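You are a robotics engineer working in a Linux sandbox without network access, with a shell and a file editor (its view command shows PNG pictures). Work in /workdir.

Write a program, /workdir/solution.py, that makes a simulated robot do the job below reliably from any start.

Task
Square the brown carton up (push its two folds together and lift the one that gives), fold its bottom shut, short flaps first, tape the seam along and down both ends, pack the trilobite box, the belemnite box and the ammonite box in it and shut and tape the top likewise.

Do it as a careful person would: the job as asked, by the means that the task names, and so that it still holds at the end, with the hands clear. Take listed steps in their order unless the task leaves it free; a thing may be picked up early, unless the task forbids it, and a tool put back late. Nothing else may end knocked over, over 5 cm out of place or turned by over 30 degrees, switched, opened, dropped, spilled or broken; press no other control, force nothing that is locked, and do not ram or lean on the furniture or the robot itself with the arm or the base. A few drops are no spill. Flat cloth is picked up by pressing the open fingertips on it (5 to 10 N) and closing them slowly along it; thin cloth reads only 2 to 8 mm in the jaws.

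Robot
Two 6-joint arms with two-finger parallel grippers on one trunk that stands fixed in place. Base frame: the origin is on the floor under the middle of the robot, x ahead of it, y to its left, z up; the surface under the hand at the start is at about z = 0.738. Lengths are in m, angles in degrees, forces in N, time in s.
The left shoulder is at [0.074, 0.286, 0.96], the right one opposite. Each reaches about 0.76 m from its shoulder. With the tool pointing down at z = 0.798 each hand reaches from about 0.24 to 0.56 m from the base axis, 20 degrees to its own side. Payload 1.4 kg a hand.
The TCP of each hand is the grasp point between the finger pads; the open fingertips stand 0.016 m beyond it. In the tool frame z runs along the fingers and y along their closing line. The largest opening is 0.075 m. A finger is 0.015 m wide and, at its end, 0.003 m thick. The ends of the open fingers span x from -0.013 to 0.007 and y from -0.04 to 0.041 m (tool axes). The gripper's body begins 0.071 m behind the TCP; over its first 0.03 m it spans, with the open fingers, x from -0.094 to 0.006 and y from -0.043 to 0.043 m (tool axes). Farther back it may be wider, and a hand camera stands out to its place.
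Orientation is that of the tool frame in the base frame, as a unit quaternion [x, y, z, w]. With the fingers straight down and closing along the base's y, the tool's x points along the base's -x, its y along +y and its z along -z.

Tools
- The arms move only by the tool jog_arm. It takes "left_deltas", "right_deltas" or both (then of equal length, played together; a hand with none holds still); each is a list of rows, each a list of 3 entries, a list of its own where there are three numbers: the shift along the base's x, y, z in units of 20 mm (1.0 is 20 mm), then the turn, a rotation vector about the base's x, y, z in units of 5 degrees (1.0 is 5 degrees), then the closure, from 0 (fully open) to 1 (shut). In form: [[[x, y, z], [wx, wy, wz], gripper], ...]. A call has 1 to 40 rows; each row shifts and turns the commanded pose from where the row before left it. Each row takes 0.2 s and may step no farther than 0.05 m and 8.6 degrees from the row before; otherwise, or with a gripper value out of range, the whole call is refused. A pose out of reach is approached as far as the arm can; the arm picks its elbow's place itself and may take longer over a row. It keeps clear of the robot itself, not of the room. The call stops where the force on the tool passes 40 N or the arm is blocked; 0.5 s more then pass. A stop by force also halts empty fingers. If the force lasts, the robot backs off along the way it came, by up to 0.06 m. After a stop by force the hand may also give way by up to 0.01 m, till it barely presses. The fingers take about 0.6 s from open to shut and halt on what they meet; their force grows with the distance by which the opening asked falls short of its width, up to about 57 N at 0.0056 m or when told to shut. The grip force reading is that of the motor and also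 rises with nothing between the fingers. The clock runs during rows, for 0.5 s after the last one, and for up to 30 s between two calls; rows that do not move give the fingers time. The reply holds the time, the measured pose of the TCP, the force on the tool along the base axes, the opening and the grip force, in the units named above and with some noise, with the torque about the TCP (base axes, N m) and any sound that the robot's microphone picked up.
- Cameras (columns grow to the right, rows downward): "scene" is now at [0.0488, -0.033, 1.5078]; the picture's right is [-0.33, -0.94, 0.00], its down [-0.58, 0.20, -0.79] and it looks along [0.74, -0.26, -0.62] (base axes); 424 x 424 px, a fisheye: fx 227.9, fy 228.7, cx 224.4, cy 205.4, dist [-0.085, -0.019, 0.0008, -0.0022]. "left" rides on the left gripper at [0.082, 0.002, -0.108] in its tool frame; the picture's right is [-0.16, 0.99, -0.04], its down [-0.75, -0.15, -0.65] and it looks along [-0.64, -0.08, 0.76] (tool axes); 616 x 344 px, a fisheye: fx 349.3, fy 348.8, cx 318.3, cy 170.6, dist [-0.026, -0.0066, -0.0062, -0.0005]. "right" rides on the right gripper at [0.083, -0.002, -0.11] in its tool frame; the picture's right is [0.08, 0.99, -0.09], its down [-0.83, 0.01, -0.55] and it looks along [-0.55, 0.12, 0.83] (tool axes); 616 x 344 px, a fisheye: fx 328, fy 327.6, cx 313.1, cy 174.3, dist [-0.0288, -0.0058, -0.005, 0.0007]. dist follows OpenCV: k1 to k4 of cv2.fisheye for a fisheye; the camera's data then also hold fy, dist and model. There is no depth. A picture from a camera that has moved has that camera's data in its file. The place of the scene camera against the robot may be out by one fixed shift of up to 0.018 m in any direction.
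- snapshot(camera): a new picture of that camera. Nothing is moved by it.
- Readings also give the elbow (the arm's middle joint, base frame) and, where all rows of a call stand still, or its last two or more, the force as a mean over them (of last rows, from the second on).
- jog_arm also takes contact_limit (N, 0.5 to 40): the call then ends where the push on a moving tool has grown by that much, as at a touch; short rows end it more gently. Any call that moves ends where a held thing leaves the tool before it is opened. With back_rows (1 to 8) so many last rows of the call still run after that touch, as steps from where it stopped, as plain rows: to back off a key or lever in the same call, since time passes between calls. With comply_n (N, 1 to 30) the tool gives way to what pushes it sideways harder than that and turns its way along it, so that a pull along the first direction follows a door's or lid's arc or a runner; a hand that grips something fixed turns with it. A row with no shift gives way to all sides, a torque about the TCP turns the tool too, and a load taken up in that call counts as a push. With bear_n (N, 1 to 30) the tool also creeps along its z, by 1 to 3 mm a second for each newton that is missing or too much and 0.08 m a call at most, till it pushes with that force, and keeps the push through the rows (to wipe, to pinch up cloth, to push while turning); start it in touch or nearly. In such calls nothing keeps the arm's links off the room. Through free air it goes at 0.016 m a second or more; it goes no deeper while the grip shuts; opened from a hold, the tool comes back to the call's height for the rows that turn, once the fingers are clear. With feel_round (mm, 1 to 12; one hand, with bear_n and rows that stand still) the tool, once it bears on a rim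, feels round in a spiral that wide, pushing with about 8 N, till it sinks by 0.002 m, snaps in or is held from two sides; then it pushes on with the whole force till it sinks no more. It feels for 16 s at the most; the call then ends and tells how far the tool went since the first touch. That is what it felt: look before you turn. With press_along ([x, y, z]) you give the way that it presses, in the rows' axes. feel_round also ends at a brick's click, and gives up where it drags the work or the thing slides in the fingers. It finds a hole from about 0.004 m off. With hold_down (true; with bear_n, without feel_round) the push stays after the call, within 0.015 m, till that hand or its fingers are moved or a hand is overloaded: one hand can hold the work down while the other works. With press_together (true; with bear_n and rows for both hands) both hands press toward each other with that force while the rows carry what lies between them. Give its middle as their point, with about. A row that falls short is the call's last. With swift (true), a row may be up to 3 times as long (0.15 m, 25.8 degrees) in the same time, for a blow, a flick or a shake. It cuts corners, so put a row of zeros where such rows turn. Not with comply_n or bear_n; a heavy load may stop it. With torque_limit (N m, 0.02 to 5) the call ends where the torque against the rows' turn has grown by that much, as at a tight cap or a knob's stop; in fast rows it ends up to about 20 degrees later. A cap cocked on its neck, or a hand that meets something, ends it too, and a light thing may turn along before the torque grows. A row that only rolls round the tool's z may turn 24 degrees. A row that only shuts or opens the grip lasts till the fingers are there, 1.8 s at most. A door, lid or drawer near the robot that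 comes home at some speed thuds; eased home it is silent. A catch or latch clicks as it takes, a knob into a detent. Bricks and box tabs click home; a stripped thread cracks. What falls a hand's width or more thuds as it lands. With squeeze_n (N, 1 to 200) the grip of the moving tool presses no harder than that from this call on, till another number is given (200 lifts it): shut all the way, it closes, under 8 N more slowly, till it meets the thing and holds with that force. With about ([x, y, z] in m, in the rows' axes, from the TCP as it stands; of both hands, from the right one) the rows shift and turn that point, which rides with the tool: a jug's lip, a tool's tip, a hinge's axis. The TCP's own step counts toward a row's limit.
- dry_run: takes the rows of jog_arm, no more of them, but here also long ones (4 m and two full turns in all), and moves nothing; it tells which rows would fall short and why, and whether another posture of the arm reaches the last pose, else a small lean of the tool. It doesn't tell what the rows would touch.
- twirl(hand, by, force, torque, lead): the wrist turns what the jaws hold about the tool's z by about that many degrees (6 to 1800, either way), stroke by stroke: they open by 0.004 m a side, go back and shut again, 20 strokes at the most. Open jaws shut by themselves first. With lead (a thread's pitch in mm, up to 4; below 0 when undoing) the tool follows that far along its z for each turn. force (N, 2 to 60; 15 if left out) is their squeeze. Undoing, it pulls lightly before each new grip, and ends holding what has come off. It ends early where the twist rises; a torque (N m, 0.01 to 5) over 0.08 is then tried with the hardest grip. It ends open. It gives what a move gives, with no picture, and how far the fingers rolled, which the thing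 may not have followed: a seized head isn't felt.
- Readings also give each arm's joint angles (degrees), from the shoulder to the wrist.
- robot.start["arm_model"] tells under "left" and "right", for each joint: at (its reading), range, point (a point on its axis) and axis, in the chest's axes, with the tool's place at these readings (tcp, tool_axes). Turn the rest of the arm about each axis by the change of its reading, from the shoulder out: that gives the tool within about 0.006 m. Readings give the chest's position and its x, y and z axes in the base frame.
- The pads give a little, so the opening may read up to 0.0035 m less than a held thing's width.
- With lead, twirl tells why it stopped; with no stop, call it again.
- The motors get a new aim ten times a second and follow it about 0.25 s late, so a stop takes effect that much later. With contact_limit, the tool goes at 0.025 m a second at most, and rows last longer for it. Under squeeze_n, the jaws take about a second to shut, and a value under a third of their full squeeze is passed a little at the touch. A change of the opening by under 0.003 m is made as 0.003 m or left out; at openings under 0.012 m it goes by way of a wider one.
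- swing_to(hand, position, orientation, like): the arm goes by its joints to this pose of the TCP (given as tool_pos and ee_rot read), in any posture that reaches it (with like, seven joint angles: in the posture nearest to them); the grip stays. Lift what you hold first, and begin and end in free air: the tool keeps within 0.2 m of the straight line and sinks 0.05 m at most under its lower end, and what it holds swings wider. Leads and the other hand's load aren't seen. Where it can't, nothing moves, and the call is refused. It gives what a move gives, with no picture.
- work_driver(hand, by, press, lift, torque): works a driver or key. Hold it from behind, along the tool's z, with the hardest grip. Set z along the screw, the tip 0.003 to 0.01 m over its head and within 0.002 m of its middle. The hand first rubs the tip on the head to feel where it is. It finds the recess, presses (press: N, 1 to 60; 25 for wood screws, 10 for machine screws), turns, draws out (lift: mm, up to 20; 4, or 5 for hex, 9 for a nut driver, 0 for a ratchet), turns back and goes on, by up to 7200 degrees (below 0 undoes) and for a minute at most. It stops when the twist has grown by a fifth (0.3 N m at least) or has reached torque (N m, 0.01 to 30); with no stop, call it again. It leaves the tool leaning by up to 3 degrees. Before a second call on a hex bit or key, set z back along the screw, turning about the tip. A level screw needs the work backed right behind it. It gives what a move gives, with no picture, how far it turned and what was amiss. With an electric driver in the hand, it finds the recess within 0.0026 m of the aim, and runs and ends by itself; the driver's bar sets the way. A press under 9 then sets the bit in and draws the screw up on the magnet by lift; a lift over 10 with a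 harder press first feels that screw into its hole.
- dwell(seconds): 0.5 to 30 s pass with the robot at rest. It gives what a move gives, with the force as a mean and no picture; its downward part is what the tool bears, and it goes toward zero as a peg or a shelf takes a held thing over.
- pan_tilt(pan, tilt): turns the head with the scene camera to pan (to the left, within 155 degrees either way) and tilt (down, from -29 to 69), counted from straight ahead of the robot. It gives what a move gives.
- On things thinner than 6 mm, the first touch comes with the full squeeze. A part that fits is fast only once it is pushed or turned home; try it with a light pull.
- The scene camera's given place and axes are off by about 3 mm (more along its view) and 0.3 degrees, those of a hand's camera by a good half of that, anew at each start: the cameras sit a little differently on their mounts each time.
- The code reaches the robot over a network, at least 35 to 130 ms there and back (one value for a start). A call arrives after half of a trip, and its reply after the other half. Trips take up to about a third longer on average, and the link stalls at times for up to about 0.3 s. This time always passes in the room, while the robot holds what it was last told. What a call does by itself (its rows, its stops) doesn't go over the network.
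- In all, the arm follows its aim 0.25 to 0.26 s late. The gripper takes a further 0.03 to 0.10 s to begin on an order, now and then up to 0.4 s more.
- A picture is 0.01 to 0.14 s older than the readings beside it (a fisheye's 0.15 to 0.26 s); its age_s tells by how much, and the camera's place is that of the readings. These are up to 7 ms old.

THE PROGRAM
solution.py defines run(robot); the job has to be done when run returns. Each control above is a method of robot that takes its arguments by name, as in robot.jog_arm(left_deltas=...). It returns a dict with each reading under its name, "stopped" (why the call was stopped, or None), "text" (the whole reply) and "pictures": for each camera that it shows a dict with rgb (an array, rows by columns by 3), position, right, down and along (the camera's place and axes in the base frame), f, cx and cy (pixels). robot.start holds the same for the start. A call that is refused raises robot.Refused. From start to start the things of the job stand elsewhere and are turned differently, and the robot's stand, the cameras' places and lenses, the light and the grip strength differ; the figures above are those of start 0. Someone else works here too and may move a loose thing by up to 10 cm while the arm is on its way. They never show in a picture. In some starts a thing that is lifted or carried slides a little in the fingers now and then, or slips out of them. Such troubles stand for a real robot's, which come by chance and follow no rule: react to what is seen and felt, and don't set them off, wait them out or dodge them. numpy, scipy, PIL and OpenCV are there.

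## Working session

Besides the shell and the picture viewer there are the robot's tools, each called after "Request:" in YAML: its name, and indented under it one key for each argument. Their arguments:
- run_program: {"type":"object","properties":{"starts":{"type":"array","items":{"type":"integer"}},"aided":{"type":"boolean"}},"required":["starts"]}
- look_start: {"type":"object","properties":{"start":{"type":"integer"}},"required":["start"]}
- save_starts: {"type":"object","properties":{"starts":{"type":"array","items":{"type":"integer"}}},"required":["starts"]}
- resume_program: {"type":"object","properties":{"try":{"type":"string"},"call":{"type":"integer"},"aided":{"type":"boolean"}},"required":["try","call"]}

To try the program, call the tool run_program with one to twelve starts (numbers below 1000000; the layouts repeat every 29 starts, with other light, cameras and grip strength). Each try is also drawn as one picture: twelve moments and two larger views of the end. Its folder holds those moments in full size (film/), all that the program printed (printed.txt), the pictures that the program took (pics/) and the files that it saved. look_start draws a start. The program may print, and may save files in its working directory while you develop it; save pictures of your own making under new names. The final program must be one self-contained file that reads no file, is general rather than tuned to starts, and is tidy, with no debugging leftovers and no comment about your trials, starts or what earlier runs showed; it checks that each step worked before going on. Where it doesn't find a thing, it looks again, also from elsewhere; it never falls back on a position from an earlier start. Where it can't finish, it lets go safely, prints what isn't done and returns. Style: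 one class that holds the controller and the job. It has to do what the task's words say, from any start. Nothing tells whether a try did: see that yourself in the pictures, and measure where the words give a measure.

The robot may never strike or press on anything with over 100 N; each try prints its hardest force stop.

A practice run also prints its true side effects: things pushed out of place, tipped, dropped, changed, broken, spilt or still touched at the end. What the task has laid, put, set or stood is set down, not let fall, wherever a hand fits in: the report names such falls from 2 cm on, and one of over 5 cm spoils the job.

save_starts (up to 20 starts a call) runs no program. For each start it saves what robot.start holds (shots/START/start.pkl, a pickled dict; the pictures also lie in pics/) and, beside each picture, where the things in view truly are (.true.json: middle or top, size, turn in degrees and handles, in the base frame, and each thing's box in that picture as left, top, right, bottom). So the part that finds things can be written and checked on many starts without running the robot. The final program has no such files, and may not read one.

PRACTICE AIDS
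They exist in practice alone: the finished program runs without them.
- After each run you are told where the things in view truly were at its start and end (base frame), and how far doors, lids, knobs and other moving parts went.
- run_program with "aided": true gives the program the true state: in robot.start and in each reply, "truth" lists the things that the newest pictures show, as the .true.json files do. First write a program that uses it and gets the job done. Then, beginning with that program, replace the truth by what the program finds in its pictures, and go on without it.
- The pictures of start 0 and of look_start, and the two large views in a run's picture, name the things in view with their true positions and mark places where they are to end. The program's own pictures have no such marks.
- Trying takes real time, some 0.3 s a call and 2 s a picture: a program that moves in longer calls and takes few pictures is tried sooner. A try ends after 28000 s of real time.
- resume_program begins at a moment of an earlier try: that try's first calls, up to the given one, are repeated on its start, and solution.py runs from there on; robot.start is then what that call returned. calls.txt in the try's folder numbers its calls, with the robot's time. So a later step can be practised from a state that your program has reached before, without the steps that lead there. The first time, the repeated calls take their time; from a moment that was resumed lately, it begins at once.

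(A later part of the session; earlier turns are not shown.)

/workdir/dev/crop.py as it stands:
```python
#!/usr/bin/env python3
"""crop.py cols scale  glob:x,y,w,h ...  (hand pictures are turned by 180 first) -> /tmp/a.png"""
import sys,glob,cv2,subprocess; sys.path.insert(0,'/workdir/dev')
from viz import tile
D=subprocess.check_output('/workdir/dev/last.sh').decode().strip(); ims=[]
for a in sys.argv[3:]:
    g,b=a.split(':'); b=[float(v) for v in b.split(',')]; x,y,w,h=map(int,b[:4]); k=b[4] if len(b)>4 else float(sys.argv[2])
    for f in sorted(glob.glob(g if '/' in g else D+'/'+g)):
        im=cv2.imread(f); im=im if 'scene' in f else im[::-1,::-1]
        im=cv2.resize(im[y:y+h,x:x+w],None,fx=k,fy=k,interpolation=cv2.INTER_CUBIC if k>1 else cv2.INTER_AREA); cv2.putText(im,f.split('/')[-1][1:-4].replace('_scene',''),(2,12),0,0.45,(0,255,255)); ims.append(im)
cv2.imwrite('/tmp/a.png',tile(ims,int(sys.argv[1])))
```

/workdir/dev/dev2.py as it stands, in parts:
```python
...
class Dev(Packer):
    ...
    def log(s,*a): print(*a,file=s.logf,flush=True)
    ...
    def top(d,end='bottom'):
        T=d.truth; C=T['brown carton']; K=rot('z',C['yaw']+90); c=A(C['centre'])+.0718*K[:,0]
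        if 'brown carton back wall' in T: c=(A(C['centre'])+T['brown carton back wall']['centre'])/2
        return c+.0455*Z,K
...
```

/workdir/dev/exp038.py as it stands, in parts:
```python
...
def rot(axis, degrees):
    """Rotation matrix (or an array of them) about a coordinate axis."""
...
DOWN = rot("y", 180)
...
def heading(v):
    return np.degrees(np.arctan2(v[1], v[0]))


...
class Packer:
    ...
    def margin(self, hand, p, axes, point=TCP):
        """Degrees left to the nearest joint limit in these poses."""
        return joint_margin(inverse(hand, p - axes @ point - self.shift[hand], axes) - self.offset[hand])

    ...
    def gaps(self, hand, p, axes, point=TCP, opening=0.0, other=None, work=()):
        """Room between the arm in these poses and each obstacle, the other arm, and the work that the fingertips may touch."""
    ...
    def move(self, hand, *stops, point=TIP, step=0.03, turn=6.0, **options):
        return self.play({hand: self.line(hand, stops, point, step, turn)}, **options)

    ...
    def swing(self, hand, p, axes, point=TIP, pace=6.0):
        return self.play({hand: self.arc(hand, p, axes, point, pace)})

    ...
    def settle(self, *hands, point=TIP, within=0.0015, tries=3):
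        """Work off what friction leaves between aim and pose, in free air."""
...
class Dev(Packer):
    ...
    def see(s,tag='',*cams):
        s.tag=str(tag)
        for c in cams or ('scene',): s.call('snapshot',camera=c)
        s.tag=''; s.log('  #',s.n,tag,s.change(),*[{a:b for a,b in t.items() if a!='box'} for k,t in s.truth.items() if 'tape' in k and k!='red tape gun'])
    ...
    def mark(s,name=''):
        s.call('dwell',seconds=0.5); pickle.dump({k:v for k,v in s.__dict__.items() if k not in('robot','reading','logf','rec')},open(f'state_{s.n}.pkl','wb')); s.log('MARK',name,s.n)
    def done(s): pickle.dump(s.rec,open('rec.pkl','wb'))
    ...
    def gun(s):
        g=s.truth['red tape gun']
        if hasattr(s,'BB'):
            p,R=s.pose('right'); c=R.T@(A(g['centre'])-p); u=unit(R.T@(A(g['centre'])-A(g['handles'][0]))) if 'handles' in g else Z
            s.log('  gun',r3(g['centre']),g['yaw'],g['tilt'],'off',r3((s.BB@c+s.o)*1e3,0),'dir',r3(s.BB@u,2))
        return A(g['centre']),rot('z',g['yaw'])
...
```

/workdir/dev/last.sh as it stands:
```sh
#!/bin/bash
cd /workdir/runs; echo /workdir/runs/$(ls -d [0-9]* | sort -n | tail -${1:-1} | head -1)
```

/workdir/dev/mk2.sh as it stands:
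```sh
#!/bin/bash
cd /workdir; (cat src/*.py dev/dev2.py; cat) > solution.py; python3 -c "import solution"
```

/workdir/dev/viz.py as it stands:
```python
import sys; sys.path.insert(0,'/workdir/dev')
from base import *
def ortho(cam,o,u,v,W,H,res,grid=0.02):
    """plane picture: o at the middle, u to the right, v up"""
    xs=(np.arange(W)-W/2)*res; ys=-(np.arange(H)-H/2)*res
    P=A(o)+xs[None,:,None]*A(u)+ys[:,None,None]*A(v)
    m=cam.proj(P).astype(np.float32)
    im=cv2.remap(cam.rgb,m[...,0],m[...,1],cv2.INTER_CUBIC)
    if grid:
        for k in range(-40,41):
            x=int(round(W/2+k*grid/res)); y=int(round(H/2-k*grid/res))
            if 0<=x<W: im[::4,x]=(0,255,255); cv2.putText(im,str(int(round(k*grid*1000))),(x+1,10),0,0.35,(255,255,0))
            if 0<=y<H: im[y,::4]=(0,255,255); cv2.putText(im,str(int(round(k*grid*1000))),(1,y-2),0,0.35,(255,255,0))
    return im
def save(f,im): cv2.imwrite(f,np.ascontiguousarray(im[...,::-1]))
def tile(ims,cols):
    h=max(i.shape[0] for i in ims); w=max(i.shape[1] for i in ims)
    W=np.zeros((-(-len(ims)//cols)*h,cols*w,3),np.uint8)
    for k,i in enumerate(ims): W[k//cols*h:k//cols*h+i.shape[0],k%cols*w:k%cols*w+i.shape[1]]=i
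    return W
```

View /tmp/a.png

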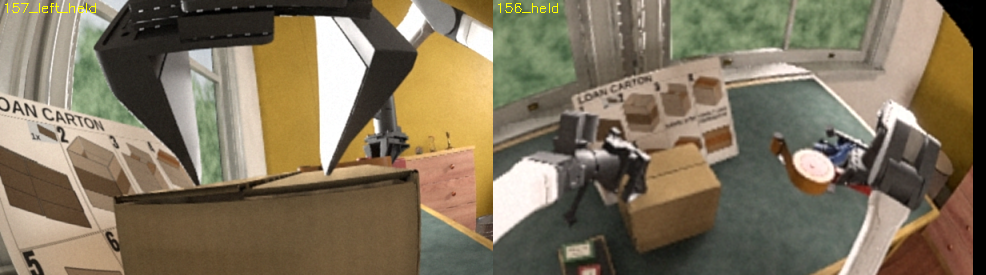

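```bash
cd /workdir
cat >> dev/dev2.py <<'EOF'
def gun_axes(d,T,alpha): return rot('z',T+180)@rot('y',alpha)@rot('x',90)@d.BB
EOF
dev/mk2.sh <<'EOF'
def run(robot):
    d=Dev(robot,'040',158); l,r='left','right'
    c,K=d.top(); T=heading(K[:,1]); d.obstacles.pop('carton leaflet',0)
    for y,z in ((-.16,.0),(-.116,-.045),(-.1,.016),(-.05,.016),(0,.016),(.1,.016),(.116,-.045)):
        p=c+y*K[:,1]+z*Z
        d.log('!',y,z,' '.join('%d:%.0f/%.0f'%(a,d.margin(r,p,gun_axes(d,T,a),d.roller),1e3*min(d.gaps(r,p,gun_axes(d,T,a),d.roller).values())) for a in range(-20,121,15)))
EOF
python3 dev/fake.py 040 158
```

```text
! -0.16 0.0 -20:-20/20 -5:-6/-12 10:10/-19 25:27/-14 40:32/35 55:30/95 70:27/148 85:29/199 100:35/244 115:43/234
! -0.116 -0.045 -20:-20/12 -5:-9/9 10:3/-12 25:17/-17 40:29/-9 55:31/34 70:31/92 85:31/143 100:33/193 115:34/211
! -0.1 0.016 -20:-10/9 -5:3/-13 10:18/-27 25:33/-19 40:40/13 55:33/60 70:28/108 85:26/154 100:29/187 115:35/212
! -0.05 0.016 -20:-4/-8 -5:9/-23 10:22/-22 25:35/-37 40:42/-17 55:38/34 70:31/77 85:27/116 100:27/141 115:31/164
! 0 0.016 -20:3/-27 -5:15/-15 10:27/-21 25:31/-33 40:36/-38 55:43/4 70:35/53 85:30/75 100:27/97 115:29/119
! 0.1 0.016 -20:3/12 -5:20/15 10:21/6 25:23/-38 40:27/-55 55:32/-35 70:39/-25 85:39/19 100:33/41 115:30/47
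! 0.116 -0.045 -20:3/-7 -5:19/20 10:20/12 25:22/5 40:26/-47 55:31/-47 70:38/-38 85:45/-3 100:37/3 115:28/18
```

```bash
cd /workdir; dev/mk2.sh <<'EOF'
def run(robot):
    d=Dev(robot,'040',158); l,r='left','right'
    c,K=d.top(); T=heading(K[:,1]); a=K[:,1]; ro=d.roller
    P=lambda y,z:c+y*a+z*Z
    d.swing(r,P(-.19,.0),gun_axes(d,T,85),ro,pace=4); d.see('up',r); d.gun()
    d.move(r,(P(-.14,-.045),gun_axes(d,T,85)),point=ro,step=.01); d.settle(r,point=ro,within=.003); d.see('near','scene',r); d.gun(); d.mark()
    d.move(r,(P(-.116,-.045),gun_axes(d,T,85),3*a),point=ro,step=.005); d.see('wall','scene',r); d.gun()
    d.move(r,(P(-.116,0),gun_axes(d,T,85),3*a),point=ro,step=.005); d.see('edge','scene',r); d.gun()
    d.move(r,(P(-.111,.014),gun_axes(d,T,85),2*a-3*Z),(P(-.095,.016),gun_axes(d,T,80),-6*Z),(P(-.05,.016),gun_axes(d,T,70),-6*Z),point=ro,step=.005); d.see('top','scene',r,l); d.gun()
    d.move(r,(P(0,.016),gun_axes(d,T,70),-6*Z),point=ro,step=.005); d.see('mid','scene',r,l); d.gun()
    d.mark(); d.done()
EOF
python3 dev/fake.py 040 158
```

```text
(no output)
```

Request:
resume_program:
  try: "040_start17"
  call: 158
  aided: true

```text
start 17: the program ran to its end; ended at 228 s after 22 calls; force stops 0; side effects: loan back bottom is still touched; loan front bottom is still touched; loan gun is still touched; picture: runs/041_start17/film.png
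truly, at the start (base frame, m): brown carton middle [0.4, -0.171, 0.749], turned -100.0 degrees; trilobite box middle [0.297, 0.035, 0.773], turned 91.0 degrees; brown carton inside top [0.361, -0.163, 0.821], turned -100.0 degrees; belemnite box middle [0.461, 0.043, 0.773], turned -99.0 degrees; ammonite box middle [0.377, 0.035, 0.773], turned 169.0 degrees; brown carton front bottom flap middle [0.32, -0.156, 0.749], turned to 0.0 degrees (shut 90.0, open 0.0); brown carton left bottom flap middle [0.329, -0.127, 0.755], turned to 0.0 degrees (shut 90.0, open 0.0); brown carton back bottom flap middle [0.295, -0.294, 0.758], turned to 0.0 degrees (shut 90.0, open 0.0); brown carton left wall middle [0.405, -0.141, 0.755], turned to 2.0 degrees (shut 90.0, open 0.0); brown carton back wall middle [0.375, -0.308, 0.758], turned to 178.0 degrees (shut 90.0, open 0.0); brown carton front top flap middle [0.48, -0.185, 0.749], turned to 0.0 degrees (shut 90.0, open 0.0); brown carton left top flap middle [0.481, -0.155, 0.755], turned to 0.0 degrees (shut 90.0, open 0.0); brown carton back top flap middle [0.455, -0.323, 0.758], turned to 0.0 degrees (shut 90.0, open 0.0); loan board middle [0.377, 0.035, 0.753], turned 90.0 degrees; carton leaflet middle [0.721, -0.25, 0.88], turned -82.0 degrees; red tape gun middle [0.407, -0.552, 0.776], turned -6.0 degrees
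truly, at the end (base frame, m): brown carton middle [0.435, -0.19, 0.864], turned -88.0 degrees; trilobite box middle [0.297, 0.035, 0.773], turned 91.0 degrees; brown carton inside top [0.507, -0.188, 0.903], turned -88.0 degrees; belemnite box middle [0.461, 0.043, 0.773], turned -99.0 degrees; ammonite box middle [0.377, 0.035, 0.773], turned 169.0 degrees; brown carton left bottom flap middle [0.505, -0.122, 0.906], turned to 90.0 degrees (shut 90.0, open 0.0); brown carton left wall middle [0.504, -0.086, 0.864], turned to 90.0 degrees (shut 90.0, open 0.0); red tape gun middle [0.505, -0.193, 1.073], turned -88.0 degrees; brown carton front bottom flap middle [0.471, -0.189, 0.909], turned to 90.3 degrees (shut 90.0, open 0.0); brown carton back bottom flap middle [0.543, -0.187, 0.909], turned to 90.2 degrees (shut 90.0, open 0.0); brown carton back wall middle [0.579, -0.186, 0.864], turned to 90.0 degrees (shut 90.0, open 0.0); brown carton left top flap middle [0.504, -0.087, 0.786], turned to 1.3 degrees (shut 90.0, open 0.0); brown carton front top flap middle [0.435, -0.19, 0.782], turned to 0.7 degrees (shut 90.0, open 0.0); loan board middle [0.377, 0.035, 0.753], turned 90.0 degrees; carton leaflet middle [0.721, -0.25, 0.88], turned -82.0 degrees
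truly, parts that move: brown carton front bottom flap turns from 90 (shut) to 0 (open) degrees: 0 at the start, 0 to 90.3 on the way, 90.3 at the end; brown carton left bottom flap turns from 90 (shut) to 0 (open) degrees: 0 at the start, 0 to 90 on the way, 90 at the end; brown carton back bottom flap turns from 90 (shut) to 0 (open) degrees: 0 at the start, 0 to 90.2 on the way, 90.2 at the end; brown carton left wall turns from 90 (shut) to 0 (open) degrees: 2 at the start, 2 to 90 on the way, 90 at the end; brown carton back wall turns from 90 (shut) to 0 (open) degrees: 178 at the start, 90 to 178 on the way, 90 at the end; brown carton front top flap turns from 90 (shut) to 0 (open) degrees: 0 at the start, -0.1 to 0.7 on the way, 0.7 at the end; brown carton left top flap turns from 90 (shut) to 0 (open) degrees: 0 at the start, 0 to 1.3 on the way, 1.3 at the end; brown carton back top flap turns from 90 (shut) to 0 (open) degrees: 0 at the start, 0 to 1.5 on the way, 0.9 at the end
```

```bash
cd /workdir; dev/lg | sed 's/NEAR {[^}]*}//' | grep -v '^[!.]' | grep -v '^  # [0-9]* [a-z0-9]* $'; python3 dev/crop.py 5 1.5  'v*scene*:140,70,170,150' 'v*right_[nwetm]*:100,0,425,344,.6'
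```

```text
159 t211 r [509,-373,910] e[-2,5,0] F[4,-1,-3] w22 
  gun [0.513,-0.417,1.065] -68.0 92 off [-11,5,-1] dir [0.98,0.21,-0.05]
161 t214 r [506,-325,863] e[-4,3,-2] F[-1,-1,-1] w22 
162 t214 r [509,-330,863] e[-1,-2,-1] F[0,1,-1] w22 
  gun [0.513,-0.368,1.019] -66.0 93 off [-11,2,-3] dir [0.98,0.21,-0.05]
MARK  165
166 t217 r [512,-293,868] e[3,11,3] F[4,-4,-4] w22  C=[436,-190,864,-88,90] btf=1
  gun [0.515,-0.341,1.02] -58.0 93 off [-8,6,-2] dir [0.98,0.21,-0.04]
169 t220 r [512,-277,917] e[3,27,8] F[-2,-2,-6] w22 
  # 171 edge  bbf=89
  gun [0.513,-0.326,1.068] -26.0 94 off [-9,2,-2] dir [0.98,0.2,-0.05]
172 t224 r [498,-247,912] e[-10,-9,-13] F[-3,-2,0] w22 heard:rip, rip C=[435,-190,864,-88,90] bbf=90 ftf=1
  gun [0.506,-0.242,1.073] -88.0 90 off [-10,5,-1] dir [0.98,0.2,-0.04]
176 t227 r [497,-200,913] e[-10,-12,-13] F[-3,-3,1] w22 heard:rip, rip
  gun [0.505,-0.193,1.073] -88.0 90 off [-10,5,-1] dir [0.98,0.2,-0.04]
MARK  180
```

View /tmp/a.png

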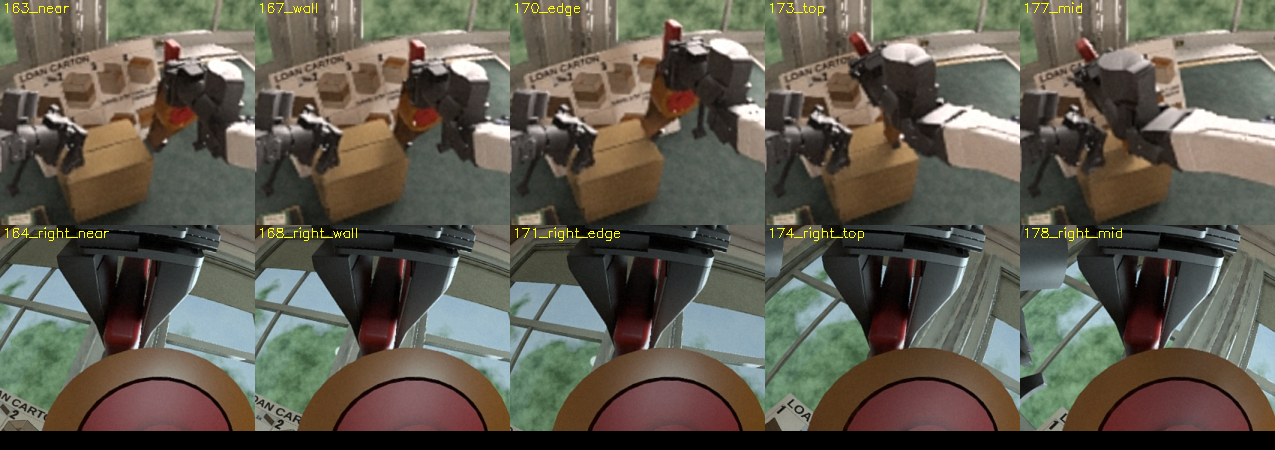

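```bash
cd /workdir; python3 dev/crop.py 2 2  'v*left*:170,100,300,160'; ls runs/041_start17/film | head -20; python3 - <<'EOF'
import cv2,glob,numpy as np
fs=sorted(glob.glob('/workdir/runs/041_start17/film/*'))
for f in fs[-3:]: print(f,cv2.imread(f).shape)
EOF
```

```text
00_153s.png
01_164s.png
02_174s.png
03_185s.png
04_196s.png
05_211s.png
06_214s.png
07_217s.png
08_220s.png
09_224s.png
10_227s.png
11_228s.png
/workdir/runs/041_start17/film/09_224s.png (400, 640, 3)
/workdir/runs/041_start17/film/10_227s.png (400, 640, 3)
/workdir/runs/041_start17/film/11_228s.png (400, 640, 3)
```

View /tmp/a.png

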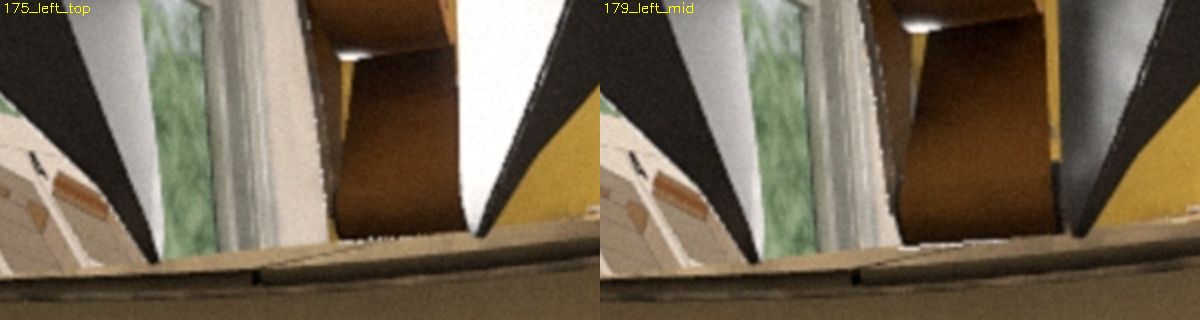

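```bash
cd /workdir && ls
```

```text
dev
pics
runs
shots
solution.py
src
start0
```

```bash
cd /workdir && cat src/a_head.py src/m_motion.py
```

```text
import cv2
import numpy as np
from scipy.optimize import least_squares

# The arms: lengths in m, angles in degrees, torques in N m.
SIDE = {"left": -1.0, "right": 1.0}
MATE = {"left": "right", "right": "left"}
UPPER_ARM, FOREARM, WRIST = 0.264, np.array([0.245, 0.0, 0.06]), 0.074
HAND = np.array([0.044, 0.0, 0.1663])
JOINT_LOW = np.array([-120, -40, 28, -85, 8, -116.0])
JOINT_HIGH = np.array([120, 112, 170, 85, 172, 116.0])
COMPLIANCE = np.array([0.72, 0.72, 0.72, 5.7, 5.7, 5.7])
FLEX = np.array([0.0, 0.06, 0.15, 0.45, 0.9, 0.9])
FRICTION = np.array([0.45, 1.1, 0.75, 0.75, 0.8, 0.6])
TIP = np.array([-0.003, 0.0, 0.016])
TCP = np.zeros(3)
OPENING = 0.075
X, Y, Z = np.eye(3)


def rot(axis, degrees):
    """Rotation matrix (or an array of them) about a coordinate axis."""
    c, s = np.cos(np.radians(degrees)), np.sin(np.radians(degrees))
    i = "xyz".index(axis)
    j, k = (i + 1) % 3, (i + 2) % 3
    m = np.zeros(np.shape(degrees) + (3, 3))
    m[..., i, i], m[..., j, j], m[..., k, k], m[..., j, k], m[..., k, j] = 1, c, c, -s, s
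    return m


DOWN = rot("y", 180)


def turn_by(vector):
    return cv2.Rodrigues(np.radians(np.asarray(vector, float)))[0]


def turn_of(matrix):
    return np.degrees(cv2.Rodrigues(matrix)[0].ravel())


def from_quaternion(q):
    length = np.linalg.norm(q[:3]) + 1e-12
    return turn_by(np.asarray(q[:3]) / length * np.degrees(2 * np.arctan2(length, q[3])))


def unit(v):
    return np.asarray(v, float) / np.linalg.norm(v, axis=-1, keepdims=True)


def wrap(degrees, period=360):
    return (degrees + period / 2) % period - period / 2


def heading(v):
    return np.degrees(np.arctan2(v[1], v[0]))


def shoulder(hand):
    return np.array([0.06, -0.3 * SIDE[hand], 0.96])


def inverse(hand, p, axes):
    """Joint angles for tool poses."""
    side, fore = SIDE[hand], np.linalg.norm(FOREARM)
    w = p - axes @ HAND - shoulder(hand)
    yaw = np.degrees(np.arctan2(w[..., 1], w[..., 0]))
    m = rot("z", -yaw) @ axes @ rot("y", -90)
    pitch = np.arctan2(-m[..., 2, 0], m[..., 0, 0])
    r = np.hypot(w[..., 0], w[..., 1]) - 0.02 - WRIST * np.cos(pitch)
    z = w[..., 2] + WRIST * np.sin(pitch)
    cosine = (r * r + z * z - UPPER_ARM ** 2 - fore ** 2) / (2 * UPPER_ARM * fore)
    bend = np.arccos(np.clip(cosine, -1, 1))
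    lift = np.degrees(np.arctan2(r, z) - np.arctan2(fore * np.sin(bend), UPPER_ARM + fore * np.cos(bend)))
    elbow = np.degrees(bend + np.arctan2(FOREARM[2], FOREARM[0]))
    return np.stack([side * yaw, lift, elbow, np.degrees(pitch) - lift - elbow + 90,
                     90 - side * np.degrees(np.arcsin(np.clip(m[..., 1, 0], -1, 1))),
                     side * np.degrees(np.arctan2(-m[..., 1, 2], m[..., 1, 1]))], -1)


def forward(hand, q):
    """Tool position and axes, with a point on each joint and its axis."""
    side = SIDE[hand]
    plane = rot("z", side * q[0])
    wrist = plane @ rot("y", q[1] + q[2] + q[3] - 90)
    axes = wrist @ rot("z", -side * (q[4] - 90)) @ rot("x", side * q[5]) @ rot("y", 90)
    points = np.cumsum([shoulder(hand), 0.02 * plane[:, 0], plane @ rot("y", q[1]) @ Z * UPPER_ARM,
                        plane @ rot("y", q[1] + q[2] - 90) @ FOREARM, WRIST * wrist[:, 0], TCP], 0)
    hinges = np.array([side * Z, plane[:, 1], plane[:, 1], plane[:, 1], -side * wrist[:, 2], side * axes[:, 2]])
    return points[-1] + axes @ HAND, axes, points, hinges


def joint_margin(q):
    return np.minimum(q - JOINT_LOW, JOINT_HIGH - q).min(-1)


# Balls (x, y, z, radius in mm, tool axes) that fill a finger and the rest of a hand.
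FINGER_BALLS = np.array([[-9, 1, 12, 3], [3, 1, 12, 3], [-22, 3, -5, 6], [1, 3, -5, 6], [-38, 7, -25, 10],
                         [-20, 7, -25, 10], [-2, 7, -25, 10], [-52, 11, -43, 13], [-28, 11, -43, 13],
                         [-4, 11, -43, 13], [-83, 12, -56, 12]]) / 1000
HAND_BALLS = np.array([[x, y, -76, 15] for x in (-81, -44, -7) for y in (-31, 0, 31)]
                      + [[-44, 0, z, 31] for z in (-110, -140, -170)]
                      + [[10, 0, -120, 12], [45, 0, -120, 12], [85, -8, -120, 21], [85, 8, -120, 21]]) / 1000
STAND = (np.array([0.0, 0.0, 0.828]), np.eye(3), np.array([0.175, 0.46, 0.028]))


def arm_balls(hand, p, axes, opening=0.0):
    """Centres and radii of balls that fill the hand and the forearm in these poses; the fingertips come first."""
    q = inverse(hand, p, axes)
    finger = FINGER_BALLS + [0, opening / 2, 0, 0]
    balls = np.vstack([np.stack([finger, finger * [1, -1, 1, 1]], 1).reshape(-1, 4), HAND_BALLS])
    plane = rot("z", SIDE[hand] * q[..., 0])
    link = plane @ rot("y", q[..., 1:4].sum(-1) - 90)
    knuckle = p - axes @ HAND
    wrist = knuckle - WRIST * link[..., 0]
    elbow = shoulder(hand) + 0.02 * plane[..., 0] + (plane @ rot("y", q[..., 1]))[..., 2] * UPPER_ARM
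    arm = np.stack([knuckle + 0.06 * link[..., 2]] + [wrist + (elbow - wrist) * k for k in (0, 0.25, 0.5, 0.75, 1)], -2)
    return (np.concatenate([p[..., None, :] + balls[:, :3] @ np.swapaxes(axes, -1, -2), arm], -2),
            np.r_[balls[:, 3], [0.04] * 6])


def box_distance(points, box):
    centre, axes, half = box
    d = np.abs((points - centre) @ axes) - half
    return np.linalg.norm(np.maximum(d, 0), axis=-1) + np.minimum(d.max(-1), 0)


# A spread of the tool's orientations, from straight down to level.
STANCES = np.array([rot("z", way) @ rot("y", lean) @ rot("z", roll - way) @ DOWN for lean in range(0, 91, 8)
                    for way in np.arange(0, 360, 360 / int(1 + 40 * np.sin(np.radians(lean))))
                    for roll in range(0, 360, 15)])


class Packer:
    def __init__(self, robot):
        self.robot = robot
        self.reading = robot.start
        self.offset = {hand: np.zeros(6) for hand in SIDE}
        self.shift = {hand: np.zeros(3) for hand in SIDE}
        self.load = {hand: (0.0, TCP) for hand in SIDE}
        self.closure = {hand: 0.0 for hand in SIDE}
        self.obstacles = {"stand": STAND}
        self.sent, self.goal, self.slack, self.aim = {}, {}, {}, {}
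        for hand in SIDE:
            self.resync(hand)

    # ------------------------------------------------------------------ motion

    def call(self, name, **arguments):
        reply = getattr(self.robot, name)(**arguments)
        if "left_tool_pos" in reply:
            self.reading = reply
        return reply

    def joints(self, hand):
        return np.delete(np.array(self.reading[hand + "_joint angles"], float), 2)

    def width(self, hand):
        return self.reading[hand + "_grip_width"]

    def torques(self, hand, q, push=TCP, point=TIP):
        """Joint torques from the arm's own weight, and from its load and its push at a point of the tool."""
        p, axes, points, hinges = forward(hand, q)
        centres = np.array([points[1:3].mean(0), points[2:4].mean(0), points[4], points[4] + 0.035 * axes[:, 2],
                            p + axes @ [-0.04, 0, -0.09]])
        weights = np.triu(np.ones((6, 6)))[:, 1:] * [12.8, 9.8, 4.4, 3.4, 7.4]
        own = np.cross(weights @ centres - weights.sum(1)[:, None] * points, -Z)
        weight, centre = self.load[hand]
        outer = np.cross(p + axes @ centre - points, -weight * Z) - np.cross(p + axes @ point - points, push)
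        return (own * hinges).sum(1), (outer * hinges).sum(1)

    def true_pose(self, hand, q):
        p, axes = forward(hand, q + self.offset[hand] + FLEX * sum(self.torques(hand, q)))[:2]
        return p + self.shift[hand], axes

    def pose(self, hand, point=TCP):
        """Where a point of the tool truly is, and the tool's axes."""
        p, axes = self.true_pose(hand, self.joints(hand))
        return p + axes @ point, axes

    def aimed(self, hand, point=TCP):
        p, axes = self.aim[hand][:2]
        return p + axes @ point, axes

    def resync(self, hand):
        self.sent[hand] = np.array(self.reading[hand + "_tool_pos"]), from_quaternion(self.reading[hand + "_ee_rot"])
        self.goal[hand], self.slack[hand] = self.joints(hand), np.zeros(6)
        self.aim[hand] = (*self.pose(hand), np.zeros(3), TIP)

    def margin(self, hand, p, axes, point=TCP):
        """Degrees left to the nearest joint limit in these poses."""
        return joint_margin(inverse(hand, p - axes @ point - self.shift[hand], axes) - self.offset[hand])

    def balls(self, hand, p, axes, opening=0.0):
        centres, radii = arm_balls(hand, p - self.shift[hand], axes, opening)
        return centres + self.shift[hand], radii

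    def gaps(self, hand, p, axes, point=TCP, opening=0.0, other=None, work=()):
        """Room between the arm in these poses and each obstacle, the other arm, and the work that the fingertips may touch."""
        centres, radii = self.balls(hand, p - axes @ point, axes, opening)
        room = {name: (box_distance(centres, box) - radii).min(-1) for name, box in self.obstacles.items()}
        for i, box in enumerate(work):
            room[i] = (box_distance(centres[..., 8:, :], box) - radii[8:]).min(-1)
        mate = MATE[hand]
        if other is not False:
            theirs, sizes = self.balls(mate, *(other or self.aim[mate])[:2], self.width(mate))
            apart = (centres ** 2).sum(-1)[..., None] - 2 * centres @ theirs.T + (theirs ** 2).sum(-1)
            room["arm"] = (np.sqrt(np.abs(apart)) - radii[:, None] - sizes).min((-1, -2))
        return room

    def ease(self, hand, p, axes, point=TIP, **more):
        """How comfortable poses are: below 0 they can't be taken, at 1 there is room to spare."""
        ease = np.minimum(self.margin(hand, p, axes, point) / 15, 1)
        able = ease > -0.5
        if able.any():
            p = np.broadcast_to(p, axes.shape[:-1])
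            room = np.min(list(self.gaps(hand, p[able], axes[able], point, **more).values()), 0)
            ease[able] = np.minimum(ease[able], room / 0.025)
        ease[~able] -= 5
        return ease

    def wanted_joints(self, hand, aim):
        """The readings that belong to an aim, and how far the motors give under its forces."""
        q = inverse(hand, aim[0] - self.shift[hand], aim[1])
        own, outer = self.torques(hand, q, *aim[2:])
        return q - self.offset[hand] - FLEX * (own + outer), COMPLIANCE * outer

    def line(self, hand, stops, point=TIP, step=0.03, turn=6.0, start=None):
        """Aims, one per row, that lead a point of the tool straight through (position, axes[, push]) stops."""
        aims = [start or self.aim[hand]]
        for stop in stops:
            p0, axes0, push0 = aims[-1][:3]
            p0 = p0 + axes0 @ point
            spin = turn_of(stop[1] @ axes0.T)
            push = stop[2] if len(stop) > 2 else TCP
            count = int(max(np.linalg.norm(stop[0] - p0) / step, np.linalg.norm(spin) / turn,
                            np.linalg.norm(push - push0) / 3) - 1e-6) + 1
            for t in np.arange(1, count + 1) / count:
                axes = turn_by(spin * t) @ axes0
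                aims.append((p0 + (stop[0] - p0) * t - axes @ point, axes, push0 + (push - push0) * t, point))
        return aims[1:]

    def arc(self, hand, p, axes, point=TIP, pace=6.0):
        """Aims that lead to a pose by evenly turning joints, with a soft start and end."""
        q0 = inverse(hand, self.aim[hand][0] - self.shift[hand], self.aim[hand][1])
        q1 = inverse(hand, p - axes @ point - self.shift[hand], axes)
        count = int(np.abs((q1 - q0) * [1.3, 1.3, 1, 1, 1, 0.9]).max() / pace) + 2
        t = np.arange(1, count + 1) / count
        poses = [forward(hand, q0 + (q1 - q0) * k)[:2] for k in t - np.sin(2 * np.pi * t) / 14]
        return [(p + self.shift[hand], axes, TCP, point) for p, axes in poses]

    def command(self, hand, aim):
        """The pose to send for an aim: past it by what the joints give and by their friction."""
        q, give = self.wanted_joints(hand, aim)
        goal = q - give
        change = goal - self.goal[hand]
        self.slack[hand] += np.minimum(np.abs(change) / 0.25, 1) * (np.sign(change) * FRICTION - self.slack[hand])
        self.goal[hand], self.aim[hand] = goal, aim
        return forward(hand, np.clip(goal + self.slack[hand], JOINT_LOW, JOINT_HIGH))[:2]

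    def play(self, paths, **options):
        """Run the hands' aims together; False if the robot stopped short."""
        rows = {hand: [] for hand in paths}
        for i in range(max(map(len, paths.values()))):
            steps = {}
            for hand, path in paths.items():
                p, axes = self.command(hand, path[min(i, len(path) - 1)])
                steps[hand] = (p - self.sent[hand][0]) / 0.02, turn_of(axes @ self.sent[hand][1].T) / 5
                self.sent[hand] = p, axes
            parts = int(max(max(np.linalg.norm(d) / 2.45, np.linalg.norm(w) / 1.69) for d, w in steps.values())) + 1
            for hand, (d, w) in steps.items():
                rows[hand] += [[(d / parts).tolist(), (w / parts).tolist(), float(self.closure[hand])]] * parts
        for i in range(0, len(rows[hand]), 40):
            reply = self.call("jog_arm", **{hand + "_deltas": rows[hand][i:i + 40] for hand in paths}, **options)
            if reply["stopped"] or any("out of reach" in key for key in reply):
                for hand in paths:
                    self.resync(hand)
                return False
        return True

    def move(self, hand, *stops, point=TIP, step=0.03, turn=6.0, **options):
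        return self.play({hand: self.line(hand, stops, point, step, turn)}, **options)

    def nudge(self, hand, by, push=TCP, point=TIP, **options):
        p, axes = self.aimed(hand, point)
        return self.move(hand, (p + by, axes, push), point=point, **options)

    def swing(self, hand, p, axes, point=TIP, pace=6.0):
        return self.play({hand: self.arc(hand, p, axes, point, pace)})

    def jaws(self, hand, opening, **options):
        self.closure[hand] = float(np.clip(1 - opening / OPENING, 0, 1))
        self.play({hand: [self.aim[hand]]}, **options)

    def miss(self, hand, point=TIP):
        return self.pose(hand, point)[0] - self.aimed(hand, point)[0]

    def settle(self, *hands, point=TIP, within=0.0015, tries=3):
        """Work off what friction leaves between aim and pose, in free air."""
        for _ in range(tries):
            late = [hand for hand in hands if np.linalg.norm(self.miss(hand, point)) > within]
            if not late:
                return
            for hand in late:
                error = self.wanted_joints(hand, self.aim[hand])[0] - self.joints(hand)
                slack = self.slack[hand]
                onward = np.where(error * slack > 0, slack + error * [1, 1, 1, 0.6, 0.6, 0.6], np.sign(error) * FRICTION * 0.8)
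                self.slack[hand] = np.where(np.abs(error) > [0.1, 0.1, 0.12, 0.2, 0.2, 0.4], np.clip(onward, -3, 3), slack)
            self.play({hand: [self.aim[hand]] for hand in late})
```

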